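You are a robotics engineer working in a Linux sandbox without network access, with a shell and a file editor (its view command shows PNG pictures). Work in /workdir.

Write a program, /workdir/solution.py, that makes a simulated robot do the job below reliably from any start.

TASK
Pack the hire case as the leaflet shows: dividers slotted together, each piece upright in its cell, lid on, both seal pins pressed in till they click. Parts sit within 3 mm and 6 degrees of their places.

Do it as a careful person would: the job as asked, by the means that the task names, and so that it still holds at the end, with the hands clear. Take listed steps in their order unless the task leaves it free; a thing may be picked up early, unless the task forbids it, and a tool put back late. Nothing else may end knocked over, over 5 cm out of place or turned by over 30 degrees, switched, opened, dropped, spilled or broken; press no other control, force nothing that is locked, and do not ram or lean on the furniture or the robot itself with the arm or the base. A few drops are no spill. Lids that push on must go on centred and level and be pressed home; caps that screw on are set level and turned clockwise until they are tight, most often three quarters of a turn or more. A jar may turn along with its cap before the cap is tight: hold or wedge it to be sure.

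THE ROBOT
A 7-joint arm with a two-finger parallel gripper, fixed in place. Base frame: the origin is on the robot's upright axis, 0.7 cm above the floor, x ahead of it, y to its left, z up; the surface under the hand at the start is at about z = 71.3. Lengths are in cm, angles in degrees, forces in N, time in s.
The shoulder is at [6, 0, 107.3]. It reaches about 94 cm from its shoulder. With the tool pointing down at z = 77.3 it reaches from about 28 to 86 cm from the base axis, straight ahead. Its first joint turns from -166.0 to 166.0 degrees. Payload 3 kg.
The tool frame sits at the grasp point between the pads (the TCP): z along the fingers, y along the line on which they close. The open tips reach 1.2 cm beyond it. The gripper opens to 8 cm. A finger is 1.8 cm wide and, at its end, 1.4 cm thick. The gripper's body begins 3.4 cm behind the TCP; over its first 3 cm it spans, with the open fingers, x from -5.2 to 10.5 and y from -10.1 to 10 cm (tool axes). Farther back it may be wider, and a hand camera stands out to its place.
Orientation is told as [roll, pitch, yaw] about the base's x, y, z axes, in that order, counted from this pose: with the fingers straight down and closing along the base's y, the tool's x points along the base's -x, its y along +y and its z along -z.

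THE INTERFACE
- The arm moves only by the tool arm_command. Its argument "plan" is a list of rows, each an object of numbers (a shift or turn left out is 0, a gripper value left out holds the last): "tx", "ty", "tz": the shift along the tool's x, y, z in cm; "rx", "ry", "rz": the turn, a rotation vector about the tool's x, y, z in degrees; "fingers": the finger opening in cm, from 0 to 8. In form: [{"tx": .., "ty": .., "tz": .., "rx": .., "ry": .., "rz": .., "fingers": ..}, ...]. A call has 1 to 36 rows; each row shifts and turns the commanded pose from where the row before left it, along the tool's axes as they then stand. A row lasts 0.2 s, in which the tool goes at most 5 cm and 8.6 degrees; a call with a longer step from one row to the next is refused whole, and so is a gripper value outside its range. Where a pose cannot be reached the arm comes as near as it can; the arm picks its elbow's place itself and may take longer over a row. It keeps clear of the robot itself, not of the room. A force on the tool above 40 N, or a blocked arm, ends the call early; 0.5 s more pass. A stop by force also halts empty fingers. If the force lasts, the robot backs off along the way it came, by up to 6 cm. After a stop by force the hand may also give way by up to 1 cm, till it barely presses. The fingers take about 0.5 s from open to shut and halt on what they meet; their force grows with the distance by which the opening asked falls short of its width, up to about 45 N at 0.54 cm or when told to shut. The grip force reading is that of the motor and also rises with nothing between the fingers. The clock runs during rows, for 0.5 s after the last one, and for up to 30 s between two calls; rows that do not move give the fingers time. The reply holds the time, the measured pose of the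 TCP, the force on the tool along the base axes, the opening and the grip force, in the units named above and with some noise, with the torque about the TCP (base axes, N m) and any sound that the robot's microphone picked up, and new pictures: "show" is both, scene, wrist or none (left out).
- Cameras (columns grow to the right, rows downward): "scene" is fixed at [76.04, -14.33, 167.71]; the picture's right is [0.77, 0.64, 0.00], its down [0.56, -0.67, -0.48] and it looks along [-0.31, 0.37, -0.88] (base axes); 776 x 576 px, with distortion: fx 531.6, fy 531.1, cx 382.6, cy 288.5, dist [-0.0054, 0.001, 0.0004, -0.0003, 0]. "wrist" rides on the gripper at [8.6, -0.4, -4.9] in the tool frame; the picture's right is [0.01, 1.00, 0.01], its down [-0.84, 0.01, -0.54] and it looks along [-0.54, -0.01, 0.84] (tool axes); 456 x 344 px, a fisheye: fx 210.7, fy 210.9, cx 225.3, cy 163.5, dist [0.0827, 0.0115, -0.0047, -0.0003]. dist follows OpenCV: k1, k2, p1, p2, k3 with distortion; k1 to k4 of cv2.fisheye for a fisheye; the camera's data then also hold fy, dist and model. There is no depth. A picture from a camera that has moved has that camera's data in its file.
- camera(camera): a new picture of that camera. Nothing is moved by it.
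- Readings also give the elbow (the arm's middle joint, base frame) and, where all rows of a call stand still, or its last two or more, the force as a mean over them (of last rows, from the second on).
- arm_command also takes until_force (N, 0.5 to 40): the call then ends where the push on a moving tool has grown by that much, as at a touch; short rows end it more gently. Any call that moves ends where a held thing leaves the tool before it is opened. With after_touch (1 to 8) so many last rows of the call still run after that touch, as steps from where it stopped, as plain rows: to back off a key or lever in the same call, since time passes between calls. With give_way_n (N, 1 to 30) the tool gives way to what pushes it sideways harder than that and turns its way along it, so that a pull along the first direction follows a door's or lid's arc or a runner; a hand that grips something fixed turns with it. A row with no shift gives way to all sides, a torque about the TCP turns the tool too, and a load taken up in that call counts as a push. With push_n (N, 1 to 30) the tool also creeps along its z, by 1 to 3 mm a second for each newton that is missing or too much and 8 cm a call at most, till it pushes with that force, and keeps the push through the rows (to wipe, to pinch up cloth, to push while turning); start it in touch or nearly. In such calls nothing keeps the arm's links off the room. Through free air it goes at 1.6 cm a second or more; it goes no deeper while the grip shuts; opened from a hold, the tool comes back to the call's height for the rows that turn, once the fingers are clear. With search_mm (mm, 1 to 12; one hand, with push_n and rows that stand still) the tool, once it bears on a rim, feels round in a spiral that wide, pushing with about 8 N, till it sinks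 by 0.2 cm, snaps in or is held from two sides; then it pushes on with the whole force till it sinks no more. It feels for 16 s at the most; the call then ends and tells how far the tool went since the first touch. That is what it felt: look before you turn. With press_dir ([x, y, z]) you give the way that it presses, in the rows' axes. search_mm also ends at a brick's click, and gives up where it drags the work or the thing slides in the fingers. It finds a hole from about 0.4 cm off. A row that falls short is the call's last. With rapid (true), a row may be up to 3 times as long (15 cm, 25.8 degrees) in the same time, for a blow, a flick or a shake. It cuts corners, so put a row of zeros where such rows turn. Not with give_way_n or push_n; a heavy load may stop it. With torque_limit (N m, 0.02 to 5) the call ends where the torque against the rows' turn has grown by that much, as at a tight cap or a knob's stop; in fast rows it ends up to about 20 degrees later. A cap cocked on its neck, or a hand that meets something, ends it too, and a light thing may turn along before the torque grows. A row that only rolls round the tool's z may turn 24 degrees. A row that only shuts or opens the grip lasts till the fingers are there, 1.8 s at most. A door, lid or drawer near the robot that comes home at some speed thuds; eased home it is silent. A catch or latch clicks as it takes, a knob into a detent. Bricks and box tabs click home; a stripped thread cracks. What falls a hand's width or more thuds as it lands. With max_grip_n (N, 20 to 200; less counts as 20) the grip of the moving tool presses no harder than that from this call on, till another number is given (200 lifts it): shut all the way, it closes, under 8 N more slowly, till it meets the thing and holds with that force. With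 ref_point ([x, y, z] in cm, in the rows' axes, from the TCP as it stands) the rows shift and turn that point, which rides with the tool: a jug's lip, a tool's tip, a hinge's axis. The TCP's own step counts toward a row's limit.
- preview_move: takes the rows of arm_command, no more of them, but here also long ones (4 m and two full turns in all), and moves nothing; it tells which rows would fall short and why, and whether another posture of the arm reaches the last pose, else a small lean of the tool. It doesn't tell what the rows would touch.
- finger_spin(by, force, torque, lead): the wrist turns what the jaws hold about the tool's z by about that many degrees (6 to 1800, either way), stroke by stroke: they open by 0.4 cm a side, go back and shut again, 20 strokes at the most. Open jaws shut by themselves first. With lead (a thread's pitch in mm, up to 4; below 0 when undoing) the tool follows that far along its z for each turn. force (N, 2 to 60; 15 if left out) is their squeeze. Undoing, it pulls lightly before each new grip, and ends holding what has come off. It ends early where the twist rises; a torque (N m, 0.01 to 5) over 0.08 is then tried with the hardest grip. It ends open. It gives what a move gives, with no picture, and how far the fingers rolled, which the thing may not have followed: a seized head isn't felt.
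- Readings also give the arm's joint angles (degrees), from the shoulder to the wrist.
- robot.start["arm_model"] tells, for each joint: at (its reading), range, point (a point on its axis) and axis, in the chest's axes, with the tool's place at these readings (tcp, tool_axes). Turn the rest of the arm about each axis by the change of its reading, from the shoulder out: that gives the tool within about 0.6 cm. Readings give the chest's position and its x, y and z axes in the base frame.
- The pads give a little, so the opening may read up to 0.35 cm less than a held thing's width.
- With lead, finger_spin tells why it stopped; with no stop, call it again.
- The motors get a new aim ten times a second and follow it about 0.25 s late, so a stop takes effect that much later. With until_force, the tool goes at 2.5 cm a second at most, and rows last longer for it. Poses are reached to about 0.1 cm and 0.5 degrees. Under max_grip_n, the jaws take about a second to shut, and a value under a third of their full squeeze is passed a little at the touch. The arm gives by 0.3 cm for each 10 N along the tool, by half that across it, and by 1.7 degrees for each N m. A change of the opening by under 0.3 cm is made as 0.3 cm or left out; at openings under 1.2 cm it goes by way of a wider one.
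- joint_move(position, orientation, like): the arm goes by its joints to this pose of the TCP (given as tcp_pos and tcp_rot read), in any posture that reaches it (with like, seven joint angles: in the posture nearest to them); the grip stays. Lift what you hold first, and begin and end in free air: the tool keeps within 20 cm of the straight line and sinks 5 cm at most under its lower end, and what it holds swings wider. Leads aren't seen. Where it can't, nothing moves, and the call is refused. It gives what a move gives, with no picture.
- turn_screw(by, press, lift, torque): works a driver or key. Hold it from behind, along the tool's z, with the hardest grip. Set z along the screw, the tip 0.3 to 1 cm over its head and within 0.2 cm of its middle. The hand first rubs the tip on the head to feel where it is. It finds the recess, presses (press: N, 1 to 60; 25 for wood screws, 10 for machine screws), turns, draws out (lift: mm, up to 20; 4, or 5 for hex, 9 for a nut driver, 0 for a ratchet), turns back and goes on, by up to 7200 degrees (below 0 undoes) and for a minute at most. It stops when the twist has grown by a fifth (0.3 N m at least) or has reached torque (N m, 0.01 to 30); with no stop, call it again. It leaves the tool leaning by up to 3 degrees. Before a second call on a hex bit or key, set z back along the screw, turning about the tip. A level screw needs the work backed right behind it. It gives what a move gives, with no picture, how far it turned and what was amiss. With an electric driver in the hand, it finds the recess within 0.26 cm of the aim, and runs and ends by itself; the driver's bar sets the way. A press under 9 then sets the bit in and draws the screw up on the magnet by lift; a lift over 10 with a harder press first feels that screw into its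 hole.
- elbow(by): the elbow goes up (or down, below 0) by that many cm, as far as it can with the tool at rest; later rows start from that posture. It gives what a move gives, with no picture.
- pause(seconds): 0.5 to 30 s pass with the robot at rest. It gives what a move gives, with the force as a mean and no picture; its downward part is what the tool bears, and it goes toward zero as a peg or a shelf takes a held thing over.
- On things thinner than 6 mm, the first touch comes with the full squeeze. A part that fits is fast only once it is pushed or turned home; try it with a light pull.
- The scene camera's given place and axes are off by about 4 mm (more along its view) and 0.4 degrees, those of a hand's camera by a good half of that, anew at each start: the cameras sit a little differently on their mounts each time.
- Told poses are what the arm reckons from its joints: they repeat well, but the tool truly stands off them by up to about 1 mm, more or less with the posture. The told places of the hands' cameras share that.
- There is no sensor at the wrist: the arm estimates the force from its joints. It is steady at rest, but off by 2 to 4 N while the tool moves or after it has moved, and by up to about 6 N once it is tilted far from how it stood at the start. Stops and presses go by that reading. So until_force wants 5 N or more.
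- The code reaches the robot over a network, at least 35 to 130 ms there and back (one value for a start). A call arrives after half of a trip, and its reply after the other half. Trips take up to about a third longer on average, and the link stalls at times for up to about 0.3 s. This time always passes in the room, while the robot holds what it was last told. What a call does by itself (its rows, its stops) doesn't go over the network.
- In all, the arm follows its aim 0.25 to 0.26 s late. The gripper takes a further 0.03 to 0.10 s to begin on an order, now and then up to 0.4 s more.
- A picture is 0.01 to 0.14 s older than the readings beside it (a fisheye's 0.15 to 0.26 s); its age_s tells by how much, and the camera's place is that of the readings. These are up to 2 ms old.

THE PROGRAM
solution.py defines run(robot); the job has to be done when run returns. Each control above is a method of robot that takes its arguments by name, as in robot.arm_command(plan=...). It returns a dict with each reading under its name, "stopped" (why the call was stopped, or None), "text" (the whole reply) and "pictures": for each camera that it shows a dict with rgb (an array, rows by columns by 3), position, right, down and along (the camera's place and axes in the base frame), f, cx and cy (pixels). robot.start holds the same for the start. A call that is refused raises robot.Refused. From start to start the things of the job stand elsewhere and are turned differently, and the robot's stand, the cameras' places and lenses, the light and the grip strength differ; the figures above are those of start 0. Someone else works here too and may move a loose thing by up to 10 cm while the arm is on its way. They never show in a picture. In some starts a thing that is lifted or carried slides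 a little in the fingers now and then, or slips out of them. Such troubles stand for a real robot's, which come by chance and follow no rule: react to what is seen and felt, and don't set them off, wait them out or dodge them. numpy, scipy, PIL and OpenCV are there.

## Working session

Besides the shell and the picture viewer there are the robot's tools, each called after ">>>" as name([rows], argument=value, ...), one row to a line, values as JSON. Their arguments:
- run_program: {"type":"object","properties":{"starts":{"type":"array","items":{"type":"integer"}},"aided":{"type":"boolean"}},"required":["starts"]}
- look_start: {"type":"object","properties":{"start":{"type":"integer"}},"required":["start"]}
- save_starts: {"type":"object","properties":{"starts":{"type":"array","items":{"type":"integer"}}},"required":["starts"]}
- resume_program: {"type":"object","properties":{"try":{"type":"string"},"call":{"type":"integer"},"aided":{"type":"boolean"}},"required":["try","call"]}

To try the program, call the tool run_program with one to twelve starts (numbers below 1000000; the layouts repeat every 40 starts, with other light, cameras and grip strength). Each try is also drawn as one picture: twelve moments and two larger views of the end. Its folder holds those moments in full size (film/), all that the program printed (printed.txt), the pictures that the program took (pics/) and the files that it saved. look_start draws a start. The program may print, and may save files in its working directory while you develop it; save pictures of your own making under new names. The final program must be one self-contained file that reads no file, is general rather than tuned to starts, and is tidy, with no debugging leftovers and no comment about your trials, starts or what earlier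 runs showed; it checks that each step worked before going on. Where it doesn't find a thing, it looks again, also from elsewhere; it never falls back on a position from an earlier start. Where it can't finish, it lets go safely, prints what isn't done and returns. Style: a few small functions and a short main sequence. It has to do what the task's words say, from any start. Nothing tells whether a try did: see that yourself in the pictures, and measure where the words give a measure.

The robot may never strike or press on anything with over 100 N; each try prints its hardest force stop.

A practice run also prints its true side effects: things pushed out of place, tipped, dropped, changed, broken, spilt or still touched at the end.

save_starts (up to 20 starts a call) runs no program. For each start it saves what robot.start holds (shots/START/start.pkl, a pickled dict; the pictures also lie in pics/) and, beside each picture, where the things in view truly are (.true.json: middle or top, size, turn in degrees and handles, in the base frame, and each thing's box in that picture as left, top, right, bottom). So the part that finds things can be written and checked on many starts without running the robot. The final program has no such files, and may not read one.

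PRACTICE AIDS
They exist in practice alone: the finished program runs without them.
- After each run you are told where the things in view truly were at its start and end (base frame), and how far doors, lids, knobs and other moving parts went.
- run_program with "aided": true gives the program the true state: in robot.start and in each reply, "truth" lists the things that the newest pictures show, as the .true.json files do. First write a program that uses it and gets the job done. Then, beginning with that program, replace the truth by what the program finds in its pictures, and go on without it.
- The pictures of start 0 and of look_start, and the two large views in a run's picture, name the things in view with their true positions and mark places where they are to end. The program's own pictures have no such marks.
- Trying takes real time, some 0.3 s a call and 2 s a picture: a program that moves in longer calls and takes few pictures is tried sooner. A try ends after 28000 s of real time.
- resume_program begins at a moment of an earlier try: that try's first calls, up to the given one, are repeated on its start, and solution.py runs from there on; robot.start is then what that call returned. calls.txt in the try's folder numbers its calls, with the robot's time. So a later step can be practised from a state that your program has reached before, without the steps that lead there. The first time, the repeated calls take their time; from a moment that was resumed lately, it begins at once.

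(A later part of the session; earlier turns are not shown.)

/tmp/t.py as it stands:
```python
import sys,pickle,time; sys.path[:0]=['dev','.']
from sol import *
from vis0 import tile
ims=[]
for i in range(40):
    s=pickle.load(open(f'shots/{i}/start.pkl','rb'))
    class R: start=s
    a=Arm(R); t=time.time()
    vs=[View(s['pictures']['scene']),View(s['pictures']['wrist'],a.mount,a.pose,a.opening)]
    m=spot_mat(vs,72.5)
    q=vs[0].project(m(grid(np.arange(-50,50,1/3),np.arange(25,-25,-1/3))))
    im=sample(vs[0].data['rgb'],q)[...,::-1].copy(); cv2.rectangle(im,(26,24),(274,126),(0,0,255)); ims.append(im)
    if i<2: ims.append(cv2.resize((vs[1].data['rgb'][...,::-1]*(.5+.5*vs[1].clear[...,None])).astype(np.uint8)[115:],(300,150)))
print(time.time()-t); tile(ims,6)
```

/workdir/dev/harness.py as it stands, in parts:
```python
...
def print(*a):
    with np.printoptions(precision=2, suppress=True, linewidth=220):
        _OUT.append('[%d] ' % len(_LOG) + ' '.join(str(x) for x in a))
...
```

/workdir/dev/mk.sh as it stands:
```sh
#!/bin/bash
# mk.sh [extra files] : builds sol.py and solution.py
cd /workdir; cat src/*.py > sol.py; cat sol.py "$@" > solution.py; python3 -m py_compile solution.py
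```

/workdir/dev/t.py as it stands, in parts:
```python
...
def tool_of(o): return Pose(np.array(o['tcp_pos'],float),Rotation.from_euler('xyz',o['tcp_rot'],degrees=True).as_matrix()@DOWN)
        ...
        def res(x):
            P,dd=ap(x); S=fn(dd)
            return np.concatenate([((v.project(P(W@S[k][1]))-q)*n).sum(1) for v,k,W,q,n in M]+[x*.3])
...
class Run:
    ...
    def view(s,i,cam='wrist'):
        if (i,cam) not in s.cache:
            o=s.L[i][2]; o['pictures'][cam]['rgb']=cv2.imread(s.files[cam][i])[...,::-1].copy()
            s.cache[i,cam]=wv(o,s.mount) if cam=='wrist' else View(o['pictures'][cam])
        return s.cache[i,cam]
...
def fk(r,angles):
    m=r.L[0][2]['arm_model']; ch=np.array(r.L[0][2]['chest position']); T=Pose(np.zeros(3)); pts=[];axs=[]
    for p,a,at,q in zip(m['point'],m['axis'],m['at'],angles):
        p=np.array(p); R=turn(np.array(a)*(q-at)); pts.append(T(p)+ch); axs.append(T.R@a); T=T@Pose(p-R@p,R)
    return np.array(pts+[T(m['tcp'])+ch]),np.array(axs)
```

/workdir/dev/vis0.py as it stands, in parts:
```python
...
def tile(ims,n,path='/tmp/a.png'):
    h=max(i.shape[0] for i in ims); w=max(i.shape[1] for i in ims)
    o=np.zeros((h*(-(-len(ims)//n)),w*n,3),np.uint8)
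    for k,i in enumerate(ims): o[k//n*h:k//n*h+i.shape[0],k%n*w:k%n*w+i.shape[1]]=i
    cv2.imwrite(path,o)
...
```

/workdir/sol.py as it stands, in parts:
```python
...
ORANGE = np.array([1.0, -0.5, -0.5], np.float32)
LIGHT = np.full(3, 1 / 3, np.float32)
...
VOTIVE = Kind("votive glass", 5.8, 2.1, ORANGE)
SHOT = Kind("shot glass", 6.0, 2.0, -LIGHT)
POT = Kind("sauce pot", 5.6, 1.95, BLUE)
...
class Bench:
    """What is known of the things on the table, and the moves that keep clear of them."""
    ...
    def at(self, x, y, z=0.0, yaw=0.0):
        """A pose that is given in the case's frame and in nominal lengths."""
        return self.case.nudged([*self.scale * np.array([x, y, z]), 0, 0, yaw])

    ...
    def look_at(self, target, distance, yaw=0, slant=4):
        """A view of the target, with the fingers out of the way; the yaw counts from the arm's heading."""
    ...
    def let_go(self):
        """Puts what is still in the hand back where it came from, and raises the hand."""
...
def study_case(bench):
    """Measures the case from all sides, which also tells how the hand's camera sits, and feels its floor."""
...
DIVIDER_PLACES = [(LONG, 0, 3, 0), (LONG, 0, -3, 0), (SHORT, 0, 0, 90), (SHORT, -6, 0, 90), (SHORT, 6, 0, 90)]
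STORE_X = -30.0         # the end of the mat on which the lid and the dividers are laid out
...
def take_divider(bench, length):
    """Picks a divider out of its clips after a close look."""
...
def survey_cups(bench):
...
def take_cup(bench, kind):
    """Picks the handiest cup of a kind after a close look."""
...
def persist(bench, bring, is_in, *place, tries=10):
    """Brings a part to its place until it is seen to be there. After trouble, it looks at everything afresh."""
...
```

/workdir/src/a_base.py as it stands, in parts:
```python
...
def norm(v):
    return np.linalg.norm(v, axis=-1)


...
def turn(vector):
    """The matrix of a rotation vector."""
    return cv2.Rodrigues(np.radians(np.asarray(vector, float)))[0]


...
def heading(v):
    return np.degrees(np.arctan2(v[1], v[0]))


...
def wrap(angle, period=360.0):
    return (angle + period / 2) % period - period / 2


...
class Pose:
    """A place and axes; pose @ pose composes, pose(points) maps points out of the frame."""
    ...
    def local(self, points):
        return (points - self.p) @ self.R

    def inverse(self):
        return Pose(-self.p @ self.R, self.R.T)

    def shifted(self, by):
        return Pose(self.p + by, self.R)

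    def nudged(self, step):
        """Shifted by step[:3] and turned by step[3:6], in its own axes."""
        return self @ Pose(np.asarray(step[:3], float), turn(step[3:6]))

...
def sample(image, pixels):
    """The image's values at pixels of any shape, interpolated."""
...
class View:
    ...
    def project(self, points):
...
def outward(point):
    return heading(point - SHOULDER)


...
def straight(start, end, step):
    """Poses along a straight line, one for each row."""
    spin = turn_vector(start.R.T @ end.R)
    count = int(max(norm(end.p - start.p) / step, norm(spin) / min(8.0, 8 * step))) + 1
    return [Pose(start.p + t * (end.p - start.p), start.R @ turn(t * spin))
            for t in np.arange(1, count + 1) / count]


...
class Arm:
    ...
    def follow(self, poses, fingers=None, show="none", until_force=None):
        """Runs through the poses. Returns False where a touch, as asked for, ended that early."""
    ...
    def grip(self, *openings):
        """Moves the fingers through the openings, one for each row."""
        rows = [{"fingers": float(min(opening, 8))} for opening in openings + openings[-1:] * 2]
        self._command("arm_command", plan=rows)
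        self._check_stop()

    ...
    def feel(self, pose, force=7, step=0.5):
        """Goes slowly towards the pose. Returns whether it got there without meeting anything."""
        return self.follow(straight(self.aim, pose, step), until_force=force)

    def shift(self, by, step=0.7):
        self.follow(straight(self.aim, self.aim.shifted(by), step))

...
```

```bash
cd /workdir
cat > /tmp/a.py <<'E'
exec(open('dev/t.py').read())
import collections,re
M=collections.defaultdict(list)
for p in sorted(glob.glob('runs/01[56]*')):
    r=Run(p[5:]); m=collections.defaultdict(lambda:999)
    for n,kw,o,st in r.L:
        if 'joint angles' in o:
            P,A=fk(r,o['joint angles']); c=P[4]+12.5*A[5]; low=c[2]-4.5*np.hypot(*A[5][:2])-r.case.p[2]
            k='/'.join(st.split('/')[2:4]); m[k]=min(m[k],low)
    for k,v in m.items():
        if v<13: M[k].append(round(float(v),1))
for k,v in M.items(): print(k,sorted(v))
# in-hand divider
for p in sorted(glob.glob('runs/01[56]*')):
    r=Run(p[5:]); out=open(p+'/out.txt').read().splitlines(); res=[]
    for n,l in enumerate(out):
        m=re.match(r'\[(\d+)\] divider ([\d.]+) grasp \[(.*?)\]',l)
        if not m: continue
        i=int(m.group(1)); L=float(m.group(2)); g=np.array(m.group(3).split(),float)
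        js=[j for j in r.idx if i<j<i+20 and 'insert_divider/look_from' in r.L[j][3]]
        for j in js:
            v=r.view(j); T0=tool_of(r.L[i+3][2]); sgn=np.sign(T0.R[:,0]@r.case.R[:,0])
            ztop=r.case.local(T0.p)[2]-r.scale*3.85
            feats=[sgn*(r.scale*x-g[0]) for x in ((-6,0,6) if L>20 else (-8.7,8.7))]
            f=max(x for x in feats if x<9.3)
            if f<2.5: res.append('--'); continue
            xs=np.arange(f-.7,f+.7,.01); c=sample(v.colour,v.project(v.tool(np.c_[xs,0*xs,0*xs+ztop])))@(ORANGE+LIGHT)
            d=ndimage.gaussian_filter1d(c,2,order=1)
            e=xs[d.argmax()]-f if L>20 else xs[d.argmin()]-f
            res.append('%s%+.2f%s'%('L' if L>20 else 's',e,'!' if 'caught' in out[n+1] else ''))
    print(p[5:],round(r.scale,3),r.mount[:3].round(2),*res)
E
python3 /tmp/a.py
```

```text
bring_pin/take_pin [2.5, 4.1, 6.5, 7.0, 7.3, 7.6, 10.2, 10.4]
bring_pin/set_down [10.9, 11.7, 11.8, 11.8, 12.0, 12.1, 12.2, 12.3]
bring_pin/release [10.9, 11.7, 11.8, 11.9, 12.0, 12.1, 12.2, 12.3]
bring_cup/take_cup [8.3, 10.8]
let_go/set_down [7.1]
let_go/release [7.2]
bring_pin/look_from [9.7]
015_start10 1.033 [0.12 0.17 0.07]
015_start19 1.026 [ 0.31  0.09 -0.47] L+0.38 L+0.36 s+0.25 s-0.00 s+0.03
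015_start22 0.981 [ 0.05  0.01 -0.07] L+0.41 L+0.32 s+0.02 s+0.03 s+0.02
015_start4 0.973 [-0.15  0.12  0.59] L+0.36 L+0.41 s+0.15 -- s+0.09
015_start5 1.003 [-0.02 -0.09 -0.02] L+0.37 -- -- s+0.06 s-0.04
015_start6 1.028 [ 0.36  0.08 -0.47] L+0.42 L+0.48 s+0.22 s+0.15 s+0.19
016_start10 1.034 [0.11 0.17 0.04] -- L+0.44 s-0.02 s+0.04 s-0.00
016_start12 1.012 [-0.    0.09  0.09] L+0.47 L+0.40 -- -- s-0.00
016_start21 1.006 [ 0.09 -0.02 -0.37] L+0.30 L+0.41 s+0.04 -- s-0.00
016_start22 0.981 [ 0.13  0.03 -0.09] L+0.31 L+0.34 s-0.03 s-0.03 s+0.03
016_start23 0.976 [0.02 0.21 0.47] L+0.40 L+0.37 s+0.19 s+0.48 s+0.01!
016_start24 1.027 [ 0.05 -0.28  0.3 ]
016_start27 0.977 [ 0.13  0.05 -0.5 ] -- L+0.34 s+0.01 s+0.02 s+0.03
016_start3 1.033 [0.26 0.03 0.08] L+0.40 L+0.40 s+0.12 s+0.07 s+0.06 s-0.05 s+0.31 s+0.35
016_start37 0.957 [ 0.17 -0.15  0.09] L+0.35 L-0.54
016_start8 0.961 [-0.   -0.06  0.1 ] L+0.39 L+0.29! L+0.42!
```

```bash
cd /workdir && cat > /tmp/a.py <<'E'
exec(open('dev/t.py').read())
for name,a,b in (('016_start8',52,67),('016_start12',72,80),('016_start23',114,122),('016_start3',143,159)):
    r=Run(name); print(name,r.scale)
    for i in range(a,b):
        n,kw,o,st=r.L[i]
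        if 'tcp_pos' not in o or 'feel' not in st: continue
        T=r.case.inverse()@tool_of(o)
        print(i,T.p.round(2),'x-axis',T.R[:,0].round(3),'F',(np.array(o['ft_force'])@r.case.R).round(1),'M',(np.array(o['wrist_torque'])@r.case.R).round(2),o['grasp_force'],(o['stopped'] or '')[14:70])
r=Run('016_start8')
ims=[]
for j in (28,49,58):
    j=max(k for k in r.idx if k<=j); v=r.view(j)
    ims.append(cv2.resize(v.data['rgb'][:,150:330,::-1],None,fx=2.5,fy=2.5,interpolation=cv2.INTER_CUBIC))
tile(ims,3)
E
python3 /tmp/a.py
```

```text
016_start8 0.9608103454916928
52 [-1.87 -2.91  8.95] x-axis [ 0.998 -0.001 -0.068] F [ 1.6 -0.   1.4] M [ 0.07  0.15 -0.13] 30.6 
53 [-1.88 -2.89  7.64] x-axis [ 0.998 -0.001 -0.068] F [ 1.9 -0.6  0.1] M [ 0.11  0.25 -0.17] 30.9 
54 [-1.64 -2.96  7.63] x-axis [ 0.998 -0.001 -0.068] F [2.6 0.3 0.8] M [-0.03  0.32 -0.11] 31.2 
55 [-1.82 -2.91  7.16] x-axis [ 1.     0.002 -0.01 ] F [ 3.2 -0.7  1. ] M [ 0.02  0.4  -0.16] 31.2  4: the force on the tool changed by as much as was aske
56 [-1.85 -2.87  6.96] x-axis [ 1.     0.    -0.014] F [ 3.1 -1.4  1.5] M [ 0.15  0.28 -0.12] 31.1  3: the force on the tool changed by as much as was aske
57 [-1.77 -2.85  6.61] x-axis [ 1.     0.    -0.014] F [ 1.8 -1.1  1.3] M [ 0.23  0.3  -0.18] 31.2  5: the force on the tool changed by as much as was aske
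60 [-1.94 -2.9  11.06] x-axis [ 0.998  0.    -0.063] F [ 0.2 -0.5  2.3] M [ 0.12  0.08 -0.02] 31.1 
61 [-1.86 -2.87  9.07] x-axis [ 0.998  0.    -0.063] F [ 0.5 -1.5  2. ] M [ 0.    0.04 -0.05] 31.1 
62 [-1.8  -2.86  7.77] x-axis [ 0.998  0.    -0.063] F [-0.1 -1.8 -0.3] M [ 0.16  0.11 -0.05] 31.2 
63 [-1.55 -2.92  7.77] x-axis [ 0.998  0.002 -0.063] F [-0.4 -1.3 -0.9] M [ 0.03  0.14 -0.06] 31.1 
64 [-1.79 -2.89  6.98] x-axis [1.    0.    0.009] F [ 0.5 -1.4  0.5] M [0.14 0.21 0.04] 30.6 
65 [-1.78 -2.86  6.69] x-axis [1.    0.    0.007] F [ 0.9 -1.   1.6] M [0.22 0.28 0.  ] 31.0 
66 [-1.71 -2.87  6.07] x-axis [ 1.    -0.001  0.01 ] F [ 2.6 -1.2  0.8] M [ 0.03  0.37 -0.09] 31.1  6: the force on the tool changed by as much as was aske
016_start12 1.0122483305906311
72 [-0.01 -6.53 10.64] x-axis [-0.001 -0.997 -0.071] F [-1.   3.2  1.2] M [-0.33 -0.17  0.07] 32.4 
73 [-0.03 -6.39  8.6 ] x-axis [-0.001 -0.997 -0.071] F [-0.2  0.6 -0.5] M [ 0.   -0.06  0.07] 31.7 
74 [-0.04 -6.35  7.27] x-axis [-0.001 -0.997 -0.071] F [0.6 0.2 0.3] M [0.06 0.   0.06] 32.6 
75 [-0.03 -6.69  7.27] x-axis [-0.001 -0.997 -0.071] F [-0.3  3.8  1.2] M [-0.31 -0.03  0.04] 32.0 
76 [-0.02 -6.47  7.3 ] x-axis [-0.001 -1.     0.   ] F [0.2 2.3 0.9] M [-0.12 -0.06 -0.06] 31.6  3: the force on the tool changed by as much as was aske
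77 [-0.04 -6.41  6.9 ] x-axis [-0.001 -1.    -0.002] F [-0.5 -0.7  1.6] M [ 0.13 -0.1  -0.03] 32.4  2: the force on the tool changed by as much as was aske
78 [-0.04 -6.38  3.64] x-axis [-0.001 -1.     0.   ] F [-0.9  1.7  1.2] M [-0.1  -0.03  0.06] 31.3  20: the force on the tool changed by as much as was ask
016_start23 0.9763140283622631
114 [ 5.91 -0.05 10.89] x-axis [-0.002 -0.997 -0.073] F [-0.2 -2.1  2.6] M [0.2  0.03 0.17] 42.0 
115 [ 5.82 -0.09  8.93] x-axis [-0.002 -0.997 -0.073] F [ 0.8 -1.2  3.5] M [0.08 0.09 0.13] 41.8 
116 [ 5.81 -0.07  7.59] x-axis [-0.002 -0.997 -0.073] F [-0.1 -1.   2. ] M [ 0.04 -0.04  0.12] 42.5 
117 [ 5.81 -0.37  7.6 ] x-axis [ 0.    -0.997 -0.075] F [-1.2 -1.  -0.3] M [ 0.26 -0.13  0.15] 42.4 
118 [ 5.85 -0.24  7.25] x-axis [-0.003 -1.    -0.021] F [ 2.1 -2.5  0.2] M [0.31 0.14 0.12] 42.3  2: the force on the tool changed by as much as was aske
119 [ 5.85 -0.13  6.74] x-axis [-0.002 -1.     0.012] F [ 1.1 -3.4  1.5] M [0.37 0.06 0.05] 42.1 
120 [ 5.82 -0.12  3.58] x-axis [ 0.    -1.     0.003] F [ 1.5 -1.9  3. ] M [0.29 0.11 0.02] 41.8  20: the force on the tool changed by as much as was ask
016_start3 1.0334397645072353
143 [6.21 0.01 9.34] x-axis [-0.001 -0.997 -0.073] F [-0.7  1.4  0.6] M [-0.14  0.06  0.18] 25.5 
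144 [6.17 0.04 8.01] x-axis [-0.001 -0.997 -0.073] F [0.3 0.4 0. ] M [-0.29  0.17 -0.04] 26.1 
145 [ 6.21 -0.3   8.09] x-axis [-0.001 -0.997 -0.073] F [0.5 0.1 0.4] M [-0.    0.3   0.04] 25.4 
146 [ 6.2  -0.08  7.53] x-axis [-0.002 -1.    -0.003] F [1.1 1.  0.7] M [-0.25  0.14  0.16] 26.0 
147 [ 6.16 -0.01  7.23] x-axis [-0.002 -1.    -0.005] F [0.6 1.1 0. ] M [-0.3   0.11  0.15] 26.1 
148 [6.16 0.09 5.7 ] x-axis [-0.002 -1.     0.   ] F [-1.3  0.8  1.3] M [0.01 0.08 0.18] 26.1  11: the force on the tool changed by as much as was ask
151 [ 6.21  0.04 11.3 ] x-axis [-0.006 -0.997 -0.071] F [-1.1  0.8  1.3] M [-0.37  0.   -0.19] 25.2 
152 [6.18 0.04 9.35] x-axis [-0.004 -0.997 -0.071] F [ 0.1 -0.   1.1] M [-0.1   0.07  0.07] 26.0 
153 [6.2  0.07 8.01] x-axis [-0.006 -0.997 -0.071] F [-0.3  0.7  0.1] M [-0.04  0.28  0.07] 26.3 
154 [ 6.17 -0.31  7.99] x-axis [-0.004 -0.997 -0.071] F [-0.2  1.2  0.2] M [-0.27  0.07 -0.11] 25.9 
155 [ 6.17 -0.03  7.52] x-axis [-0.006 -1.    -0.005] F [-0.6  1.4 -0.2] M [-0.25  0.08  0.08] 25.8 
156 [ 6.19 -0.06  7.15] x-axis [-0.006 -1.    -0.005] F [-0.8  1.6 -0.5] M [ 0.    0.1  -0.04] 26.2 
157 [6.14 0.07 5.72] x-axis [-0.006 -1.    -0.005] F [0.3 0.1 1.5] M [-0.01  0.09  0.  ] 26.0  10: the force on the tool changed by as much as was ask
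```

View /tmp/a.png

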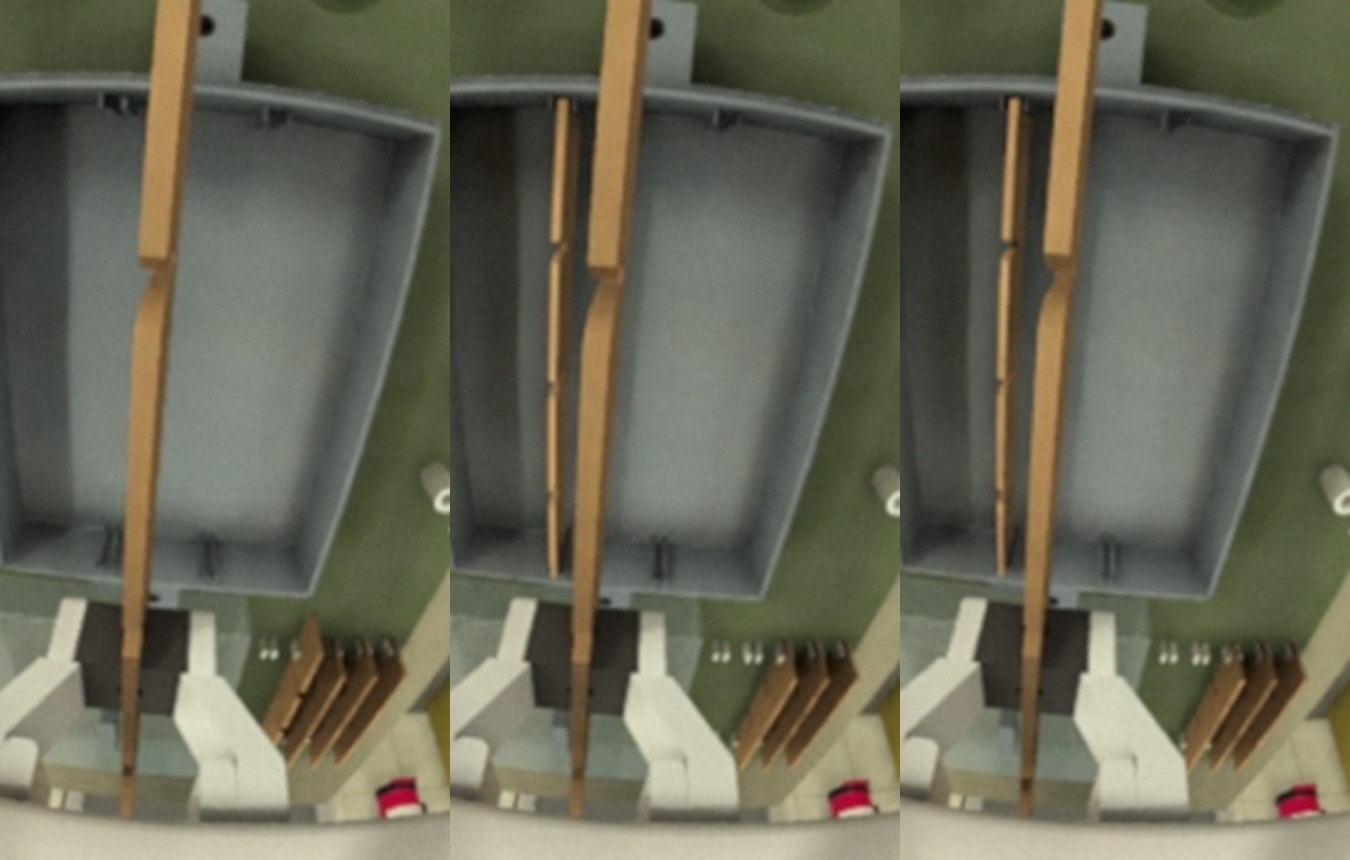

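```bash
cd /workdir && for d in runs/01[2-6]*; do echo -n "${d:5} slips=$(grep -c 'left the tool' $d/out.txt): "; grep "  down" $d/out.txt | sed 's/.*down \[//; s/\].*//' | awk '{printf "%s ", $3}'; echo; done; sed -n 1,200p runs/016_start27/out.txt | cut -c1-170 | sed -n '38,140p'
```

```text
012_start0 slips=0: 
012_start1 slips=0: 0.08 0.06 0.07 0.07 0.06 -0.06 -0.08 0.1 0.03 0.04 0.09 0.08 0.06 0.05 0.09 0.08 0.04 -0.08 1.56 
012_start3 slips=1: 0.08 0.09 0.08 0.07 0.1 0.07 0.1 0.08 0.08 0.09 0.07 0.09 0.1 0.09 0.05 0.09 0.07 -0.08 
012_start4 slips=0: 0.09 0.07 0.11 1.58 0.06 0.05 0.1 0.09 -0.09 0.07 0.08 0.07 0.04 0.04 0.09 0.1 0.09 
013_start0 slips=0: 
014_start0 slips=0: -0.03 1.4 -0.05 1.51 0. -0.04 0. -0.02 -0.08 0. -0.02 -0.01 0.09 -0.07 0. 0. -0.03 -0.02 -0. 0.04 -0.07 -0.04 1.28 -0.05 -0.11 0.5 0.01 0.72 
014_start4 slips=0: -0.03 -0.07 -0.02 1.49 -0.01 -0.05 -0.02 -0.04 -0.1 -0.03 -0.05 -0.04 -0.05 -0.07 -0.02 -0.01 0. -0.07 0.01 0.52 
014_start5 slips=0: -0.02 -0.02 -0.03 2.96 2.9 0.98 -0.03 2.45 2.47 1.3 2.5 2.4 1.48 3.69 3.62 1.41 0.77 0.01 0. 0.03 0.02 0.03 0.1 0.03 0.02 0.05 0.03 0.06 0.01 0.03 0.03 0.04 -0.04 0.02 0.03 -0. 0.05 0.05 0.09 0.05 -0.04 0.05 0.04 0.01 0.08 0.04 0.04 0.05 0.04 0.02 0.05 0.06 0.03 0.06 0.01 0.05 0.04 0. 0.04 0.04 0.02 0.06 0.04 0.06 0.04 -0.01 0.03 0.06 0.04 0.05 -0.01 0.03 0.04 0.05 0.07 
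014_start6 slips=0: -0.02 -0.02 -0.04 -0.05 
015_start10 slips=0: 
015_start19 slips=0: -0.03 -0.01 -0.04 -0.04 -0.02 -0.02 -0.03 -0.01 -0.01 -0.01 -0.02 0.02 -0.03 0.02 -0.01 -0.03 -0.18 -0.08 0.03 0.76 -0.01 -0.04 0.45 
015_start22 slips=0: -0.01 -0.03 -0.02 -0.02 -0. -0.03 -0.05 -0. 
015_start4 slips=0: 0.01 -0.01 -0.03 1.52 -0.03 -0.06 -0.01 -0.02 -0.22 -0.03 -0.01 -0.08 -0.04 -0.07 0.01 0.01 0.02 -0.06 0.05 1.53 1.7 0.39 
015_start5 slips=0: -0.07 0.01 -0.05 -0.01 -0.02 -0. -0. -0.02 -0. -0. -0.01 -0.01 -0.03 -0.02 -0.02 -0.04 -0.02 -0.03 0.04 0.72 0.1 0.45 
015_start6 slips=2: -0.02 -0. -0.05 -0.02 0.18 -0.07 -0.02 -0.03 -0.02 0.01 -0.05 -0. 0. 0.02 -0.01 0.01 0. -0.01 
016_start10 slips=0: -0. -0.02 0.03 -0.01 -0.03 -0.01 -0.01 -0.01 -0.02 0.03 -0.02 -0. -0.05 -0.03 -0.04 -0.03 -0.07 -0.08 0. -0.1 0.02 0.7 0.1 1.61 1.77 0.39 
016_start12 slips=0: 0.01 -0.03 -0.03 -0.05 -0.03 0.01 0.01 -0.02 -0.02 -0. -0.01 -0. 0.01 -0.01 -0. -0.03 -0.02 0.02 -0.09 0.06 0.62 -0.01 0.07 1.35 
016_start21 slips=3: -0.03 -0.03 -0.03 -0.02 -0.01 -0.01 -0.03 -0.16 0.02 -0.02 -0.04 -0.01 0.01 -0.02 -0.05 -0. -0. -0. -0.05 -0.01 0.72 0. -0.02 
016_start22 slips=0: 0.01 -0.04 -0.02 -0. 0.02 -0.03 -0.04 -0.02 
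016_start23 slips=0: -0.03 -0.02 -0.01 0.02 0.02 -0.02 -0.02 -0.05 -0.14 0. -0.01 0.18 -0.06 -0.01 -0.02 0.01 -0. -0.04 -0.11 0.02 1.4 -0.01 0.47 
016_start24 slips=0: 
016_start27 slips=4: -0.02 -0.01 -0. 0.03 -0.04 -0.03 -0.05 -0.01 -0.02 0.03 -0.77 -0.09 -0.03 -0.06 -0.03 -0.01 -0.02 -0.09 -0.01 -0.12 -0.04 0.45 0.04 0.09 -0.18 -0.04 -0.06 0.03 0.05 0.01 -0.04 
016_start3 slips=1: -0.02 -0.03 -0. -0.02 1.92 1.94 1.78 
016_start37 slips=1: -0.01 
016_start8 slips=0: -0.03 3.13 2.63 0.88 
[214] shot glass [ 39.83 -19.65  -0.21] 12 grasp [59. 52.  6. 10.] 2.6 relook [0.06 0.07] 0.41
[220] TROUBLE stopped in row 4: the held thing left the tool; the commanded pose is now the measured one
[224]   down [ 0.21 -0.11 -0.77] [ 0.05 -0.22  0.22] 1.67
[228]   seen [0.4  0.42] 0.39
[234] cups [('sa', 32.4, 0.9, 0, 0.73), ('sa', 34.5, -10.4, 0, 0.68), ('sa', 36.2, 10.7, 0, 0.57), ('sh', -3.6, 14.1, 0, 0.53), ('sa', 28.2, 13.1, 12, 0.52), ('sh', 42.5,
[236] shot glass [-3.62 14.1  -0.6 ] 0 grasp [66. 29.  0. -0.] 2.6 relook [0.05 0.09] 0.5
[245]   down [-0.06  0.03 -0.09] [0.03 0.1  0.02] 4.34
[248]   seen [ 0.06 -0.11] 0.9
[250] shot glass [ 42.5  -11.43  -0.6 ] 0 grasp [65. 77.  0. -0.] 2.6 relook [0.01 0.1 ] 0.54
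[259]   down [-0.02  0.02 -0.03] [ 0.03  0.1  -0.12] 4.4
[262]   seen [ 0.09 -0.07] 0.88
[264] shot glass [ -7.52 -28.15  -0.6 ] 0 grasp [ 23.  43. -19.  20.] 2.6 relook [0.26 0.06] 0.11
[264] TROUBLE the shot glass has moved
[266]   seen [-0.05  0.51] 0.43
[272] cups [('sa', 32.4, 0.9, 0, 0.74), ('sa', 34.5, -10.5, 0, 0.65), ('sa', 36.2, 10.6, 0, 0.57), ('sa', 28.2, 13.1, 12, 0.51), ('sh', -7.6, -28.1, 0, 0.41), ('sh', 45.6
[274] shot glass [ -7.56 -28.09  -0.6 ] 0 grasp [ 23.  43. -19.  20.] 2.6 relook [0.12 0.25] 0.09
[274] TROUBLE the shot glass has moved
[276]   seen [-0.02  0.03] 0.39
[282] cups [('sa', 32.5, 0.9, 0, 0.7), ('sa', 34.6, -10.5, 0, 0.65), ('sa', 36.2, 10.7, 0, 0.53), ('sa', 28.3, 13.1, 12, 0.53), ('sh', 45.7, -19.9, 0, 0.36), ('sh', -7.8,
[284] shot glass [ 45.68 -19.91  -0.6 ] 0 grasp [63. 39.  0. -0.] 2.6 relook [0.09 0.12] 0.54
[293]   down [ 0.04 -0.08 -0.06] [-0.27  0.07 -0.07] 4.4
[296]   seen [0.06 0.02] 0.9
[298] sauce pot [36.2  10.66  0.  ] 0 grasp [77. 45.  0. -0.] 2.6 relook [ 0.17 -0.07] 0.46
[307]   down [ 0.07 -0.02 -0.03] [-0.19 -0.12 -0.17] 4.19
[310]   seen [-0.04 -0.04] 0.91
[312] sauce pot [32.46  0.88  0.  ] 0 grasp [67. 48.  0. -0.] 2.6 relook [ 0.06 -0.02] 0.6
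[321]   down [-0.07  0.03 -0.01] [-0.12  0.19  0.05] 4.25
[324]   seen [-0.06 -0.08] 0.87
[326] sauce pot [ 34.5  -10.58   0.  ] 0 grasp [60. 41.  0. -0.] 2.6 relook [ 0.05 -0.03] 0.63
[335]   down [-0.   -0.02 -0.02] [ 0.   -0.14  0.09] 4.4
[338]   track [-0.06 -0.06  0.  ] -0.36 0.42
[340]   track again [-0.05  0.02  0.  ] -0.18 0.79
[340]   seen [ 0.1  -0.13] 0.98
[342] sauce pot [28.26 13.07 -0.33] 12 grasp [75. 39. -8. 10.] 2.6 relook [-0.07  0.1 ] 0.51
[351]   down [-0.01 -0.01 -0.09] [-0.08  0.16 -0.04] 4.37
[354]   track [0.19 0.01 0.  ] 0.37 0.62
[354]   seen [-0.2   0.04] 0.9
[362]   down [-0.02 -0.   -0.01] [ 0.    0.   -0.01] 4.4
[365]   seen [-0.02 -0.  ] 0.86
[369] lid [-37.69   2.85  -0.19] 1 1.0 0.69
[384]   down [-0.06 -0.01 -0.12] [ 0.    0.11 -0.05] 1.33
[388]   lid on [ 0.09 -0.02 -0.09] [ 0.31  0.21 -0.05] 0.72
[391] pin [-15.62 -16.26   1.18] 102 90 0.93
[392]   grasp [0.5 0.  0.6] [60.91 36.33 74.76  2.23  0.   -0.  ] 2.0 1.6 0.0
[402]   down [ 0.2   0.01 -0.04] [-0.22 -0.   -0.3 ] 1.92
[406] pin [28.22 -6.86  1.21] 179 90 0.97
[407]   relook [ 0.    0.01 -0.02] [0.16 0.   0.  ] 0.94
[413]   in hand [-0.28 -0.01  0.01] [-0.04  2.67  0.  ] 0.94 [ 56.99  51.74  78.89 -95.94 -39.88   4.15]
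[416]   down [-0.02  0.03  0.45] [-0.    0.3   0.05] 1.92
[419]   seen [0.08 0.06 0.71] 1.0
[423]   pressed [-0.1   0.02 -0.04] snap
[427] pin [ -4.61 -18.24   1.15] -147 90 0.97
[428]   grasp [ 0.5  -0.31  0.06] [42.35 33.32 74.73 11.86 -0.    0.  ] 3.6 1.6 2.5
[438]   down [ 0.12 -0.01  0.04] [ 0.28 -0.13  0.1 ] 2.23
[442] pin [28.7  -6.84  1.14] -157 90 0.97
[443]   grasp [0.5 0.  0.6] [ 10.72  58.22  74.72 -26.22   0.    -0.  ] 2.0 1.6 0.0
[453]   down [ 0.19 -0.    0.09] [ 0.28 -0.    0.2 ] 1.92
[457] pin [28.08 -6.82  1.1 ] 179 90 0.93
[458]   relook [ 0.    0.01 -0.05] [0.79 0.   0.  ] 0.79
[464] TROUBLE stopped in row 1: the held thing left the tool; the commanded pose is now the measured one
[468]   down [ 0.52  0.   -0.18] [-0.04 -0.   -0.13] 0.78
[472]   seen [-0.19  0.07  1.77] 0.05
[476] pin [25.19 -6.31  1.08] -52 90 0.48
[477]   grasp [0.5 0.  0.6] [12.91 56.81 74.66 76.16  0.   -0.  ] 2.0 1.6 0.0
[487]   down [ 0.12 -0.04 -0.04] [-0.22  0.    0.1 ] 1.89
[491] pin [26.87 -6.88  1.11] 5 90 0.53
[492]   grasp [0.5 0.  0.6] [ 11.4   57.97  74.69 134.21   0.    -0.  ] 2.0 1.6 0.0
[501] TROUBLE stopped in row 6: the held thing left the tool; the commanded pose is now the measured one
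[504]   down [ 1.2   0.02 -0.06] [-0.31 -0.2   0.1 ] 0.74
[508]   seen [0. 0. 0.] 0.0
[512] pin [28.12 -7.04  1.06] 158 90 0.51
[513]   grasp [0.5 0.  0.6] [ 11.33  58.04  74.64 108.18   0.    -0.  ] 2.0 1.6 0.0
[523]   down [ 0.15 -0.06  0.03] [-0.02 -0.1   0.  ] 1.92
[527] pin [28.15 -6.75  1.11] -171 90 0.52
[528]   relook [0.   0.06 0.05] [5.47 0.   0.  ] 0.38
[528] TROUBLE the pin has moved
[530]   seen [-0.1   0.08  1.63] 0.05
[534] pin [26.85 -6.96  1.13] 8 90 0.48
[535]   grasp [ 0.5 -0.   0.6] [ 11.38  57.92  74.71 -42.34   0.    -0.  ] 2.0 1.6 0.0
[542] TROUBLE stopped in row 12: the held thing left the tool; the commanded pose is now the measured one
[545]   down [1.13 0.03 0.05] [ 0.16 -0.2   0.1 ] 0.78
[549]   seen [-0.17  0.12  1.06] 0.05
[553] pin [27.04 -7.25  1.08] 36 90 0.52
[554]   grasp [0.5 0.  0.6] [ 11.31  57.97  74.66 -13.85   0.    -0.  ] 2.0 1.6 0.0
[564]   down [ 0.09 -0.01  0.01] [ 0.08 -0.2  -0.  ] 1.92
[568] pin [28.12 -7.06  1.08] 157 90 0.5
[569]   grasp [0.5 0.  0.6] [ 11.32  58.04  74.66 107.01   0.    -0.  ] 2.0 1.6 0.0
[579]   down [ 0.1  -0.02 -0.04] [ 0.18 -0.2  -0.  ] 1.92
[583] pin [28.19 -6.71  1.03] -172 90 0.51
[584]   relook [ 0.   -0.06 -0.02] [1.56 0.   0.  ] 0.37
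[584] TROUBLE the pin has moved
[586]   seen [0.03 0.27 1.61] 0.07
[586] Stopped because the pin has moved. Not done: seal pins.
cpu 45 calls 590 pics 172
```

```bash
cd /workdir && cat > /tmp/a.py <<'E'
exec(open('dev/t.py').read())
for p in sorted(glob.glob('runs/01[2-6]*')):
    try: r=Run(p[5:])
    except Exception: continue
    for i,(n,kw,o,st) in enumerate(r.L):
        if 'left the tool' in (o.get('stopped') or ''):
            j=max(k for k in range(i) if 'grip' in r.L[k][3]); g=r.L[j][2]
            d=np.subtract(o['tcp_pos'],g['tcp_pos'])
            print(p[5:],i,st.split('/')[2],'dt %.1f up %.1f across %.1f'%(o['clock']-g['clock'],d[2],norm(d[:2])),'w',g['width'],o['width'],o['grasp_force'],o.get('heard'),[r.L[k][2].get('width') for k in (i+1,i+2)])
r=Run('016_start22'); print(open(r.path+'/out.txt').read()[-1500:])
E
python3 /tmp/a.py
```

```text
012_start3 194 pack_cup dt 2.5 up 9.3 across 2.1 w 4.56 0.0 20.6 None [8.02, 8.02]
015_start6 136 bring_cup dt 1.5 up 2.0 across 0.0 w 4.59 1.8 0.1 None [7.41, 7.41]
015_start6 316 bring_cup dt 2.9 up 9.8 across 1.5 w 4.38 1.8 0.1 None [7.41, 7.41]
016_start21 163 bring_cup dt 2.7 up 8.3 across 0.1 w 4.35 1.79 0.0 None [7.29, 7.29]
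016_start21 438 bring_pin dt 3.6 up 13.3 across 0.5 w 1.97 0.74 0.0 thud [5.04, 5.04]
016_start21 454 bring_pin dt 5.2 up 13.4 across 1.1 w 2.04 0.8 0.1 thud [3.7, 3.7]
016_start27 219 bring_cup dt 2.5 up 9.6 across 0.0 w 4.22 3.04 0.1 None [1.67, 1.67]
016_start27 463 bring_pin dt 2.1 up 3.6 across 0.0 w 1.92 0.9 0.1 None [0.78, 0.78]
016_start27 500 bring_pin dt 12.3 up 1.2 across 0.1 w 1.95 0.96 0.0 None [0.74, 0.74]
016_start27 541 bring_pin dt 4.6 up 13.3 across 0.1 w 1.95 1.27 1.3 thud [0.78, 0.78]
016_start3 112 bring_divider dt 3.1 up 10.3 across 0.1 w 0.3 0.0 20.3 None [1.6, 1.6]
016_start37 49 bring_divider dt 3.3 up 9.8 across 0.0 w 0.27 0.0 17.2 None [0.82, 0.82]
oom
[175]   seen [-0.23  0.51] 0.2
[181] cups [('sa', 28.2, -0.9, 0, 0.71), ('sa', 29.7, 4.9, 0, 0.65), ('vo', 34.9, 13.9, 9, 0.58), ('sh', 24.5, -14.6, 0, 0.57), ('sa', 42.2, -6.2, 0, 0.57), ('sa', 22.7, 14.1, 0, 0.56), ('sh', -1.2, -20.7, 0, 0.49), ('sh', 38.6, 7.9, 0, 0.47), ('sh', 16.8, -22.5, 9, 0.42)]
[181] TROUBLE the hand has no room
[183]   seen [0.54 0.52] 0.22
[189] cups [('sa', 28.2, -0.9, 0, 0.73), ('sa', 29.7, 4.8, 0, 0.65), ('vo', 34.9, 13.9, 9, 0.59), ('sh', 24.5, -14.7, 0, 0.57), ('sa', 42.2, -6.3, 0, 0.56), ('sa', 22.7, 14.0, 0, 0.55), ('sh', -1.2, -20.8, 0, 0.49), ('sh', 38.6, 7.8, 0, 0.45), ('sh', 16.9, -22.6, 10, 0.39)]
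[189] TROUBLE the hand has no room
[191]   seen [-0.53 -0.44] 0.23
[197] cups [('sa', 28.2, -0.9, 0, 0.71), ('sa', 29.7, 4.8, 0, 0.66), ('vo', 34.8, 13.8, 9, 0.58), ('sh', 24.5, -14.6, 0, 0.58), ('sa', 42.2, -6.3, 0, 0.56), ('sa', 22.7, 14.0, 0, 0.54), ('sh', -1.2, -20.8, 0, 0.5), ('sh', 38.6, 7.8, 0, 0.46), ('sh', 16.9, -22.6, 9, 0.41)]
[197] TROUBLE the hand has no room
[199]   seen [-0.54 -0.45] 0.23
[205] cups [('sa', 28.2, -0.9, 0, 0.73), ('sa', 29.7, 4.8, 0, 0.67), ('vo', 34.9, 13.9, 9, 0.59), ('sh', 24.5, -14.7, 0, 0.57), ('sa', 42.2, -6.3, 0, 0.56), ('sa', 22.7, 14.0, 0, 0.54), ('sh', -1.2, -20.8, 0, 0.47), ('sh', 38.6, 7.8, 0, 0.47), ('sh', 16.9, -22.6, 9, 0.43)]
[205] TROUBLE the hand has no room
[207]   seen [-0.54 -0.44] 0.23
[207] Stopped because the hand has no room. Not done: pieces, lid, seal pins.
cpu 38 calls 211 pics 86
```

```bash
cd /workdir
cat > dev/x3.py <<'E'

def run(robot):
    bench = Bench(robot); arm = bench.arm
    rng = np.random.default_rng(int(abs(robot.start["tcp_pos"][0]) * 1000))
    study_case(bench)
    k = int(rng.integers(5))
    for place in DIVIDER_PLACES[:k]:
        persist(bench, bring_divider, lambda *a: True, *place)
    take_divider(bench, DIVIDER_PLACES[k][0])
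    h = rng.uniform(2, 8)
    arm.follow(straight(arm.aim, arm.aim.shifted((h - 3) * Z).nudged([0, rng.normal() * .2, 0, rng.normal() * 2, rng.normal() * 2, rng.normal() * 1]), 1))
    arm.grip(3); bench.held = None; print("DROP", k, h)
    bench.let_go()
    for y in (-7, -11, -15, -19, -26):
        bench.look_at(bench.at(STORE_X, y).p, 23)
    for x, yaw in ((-36, 0), (-24, 180)):
        p = bench.at(x, -14).p
        bench.look_at(p, 22, wrap(bench.case.yaw + yaw - outward(p) - 45) + 45, 35)
    print("STRAY DONE")
    survey_cups(bench)
    for kind in (VOTIVE, SHOT, POT):
        try:
            take_cup(bench, kind)
            arm.shift(2 * Z)
            arm.feel(Pose(arm.aim.p, arm.aim.R @ turn(48 * Y)), step=1)
            arm.grip(8); bench.held = None
        except Trouble as t:
            print("TROUBLE", t)
        bench.let_go()
    print("LYING")
    survey_cups(bench)
E
dev/mk.sh dev/x3.py dev/harness.py
```

```text
(no output)
```

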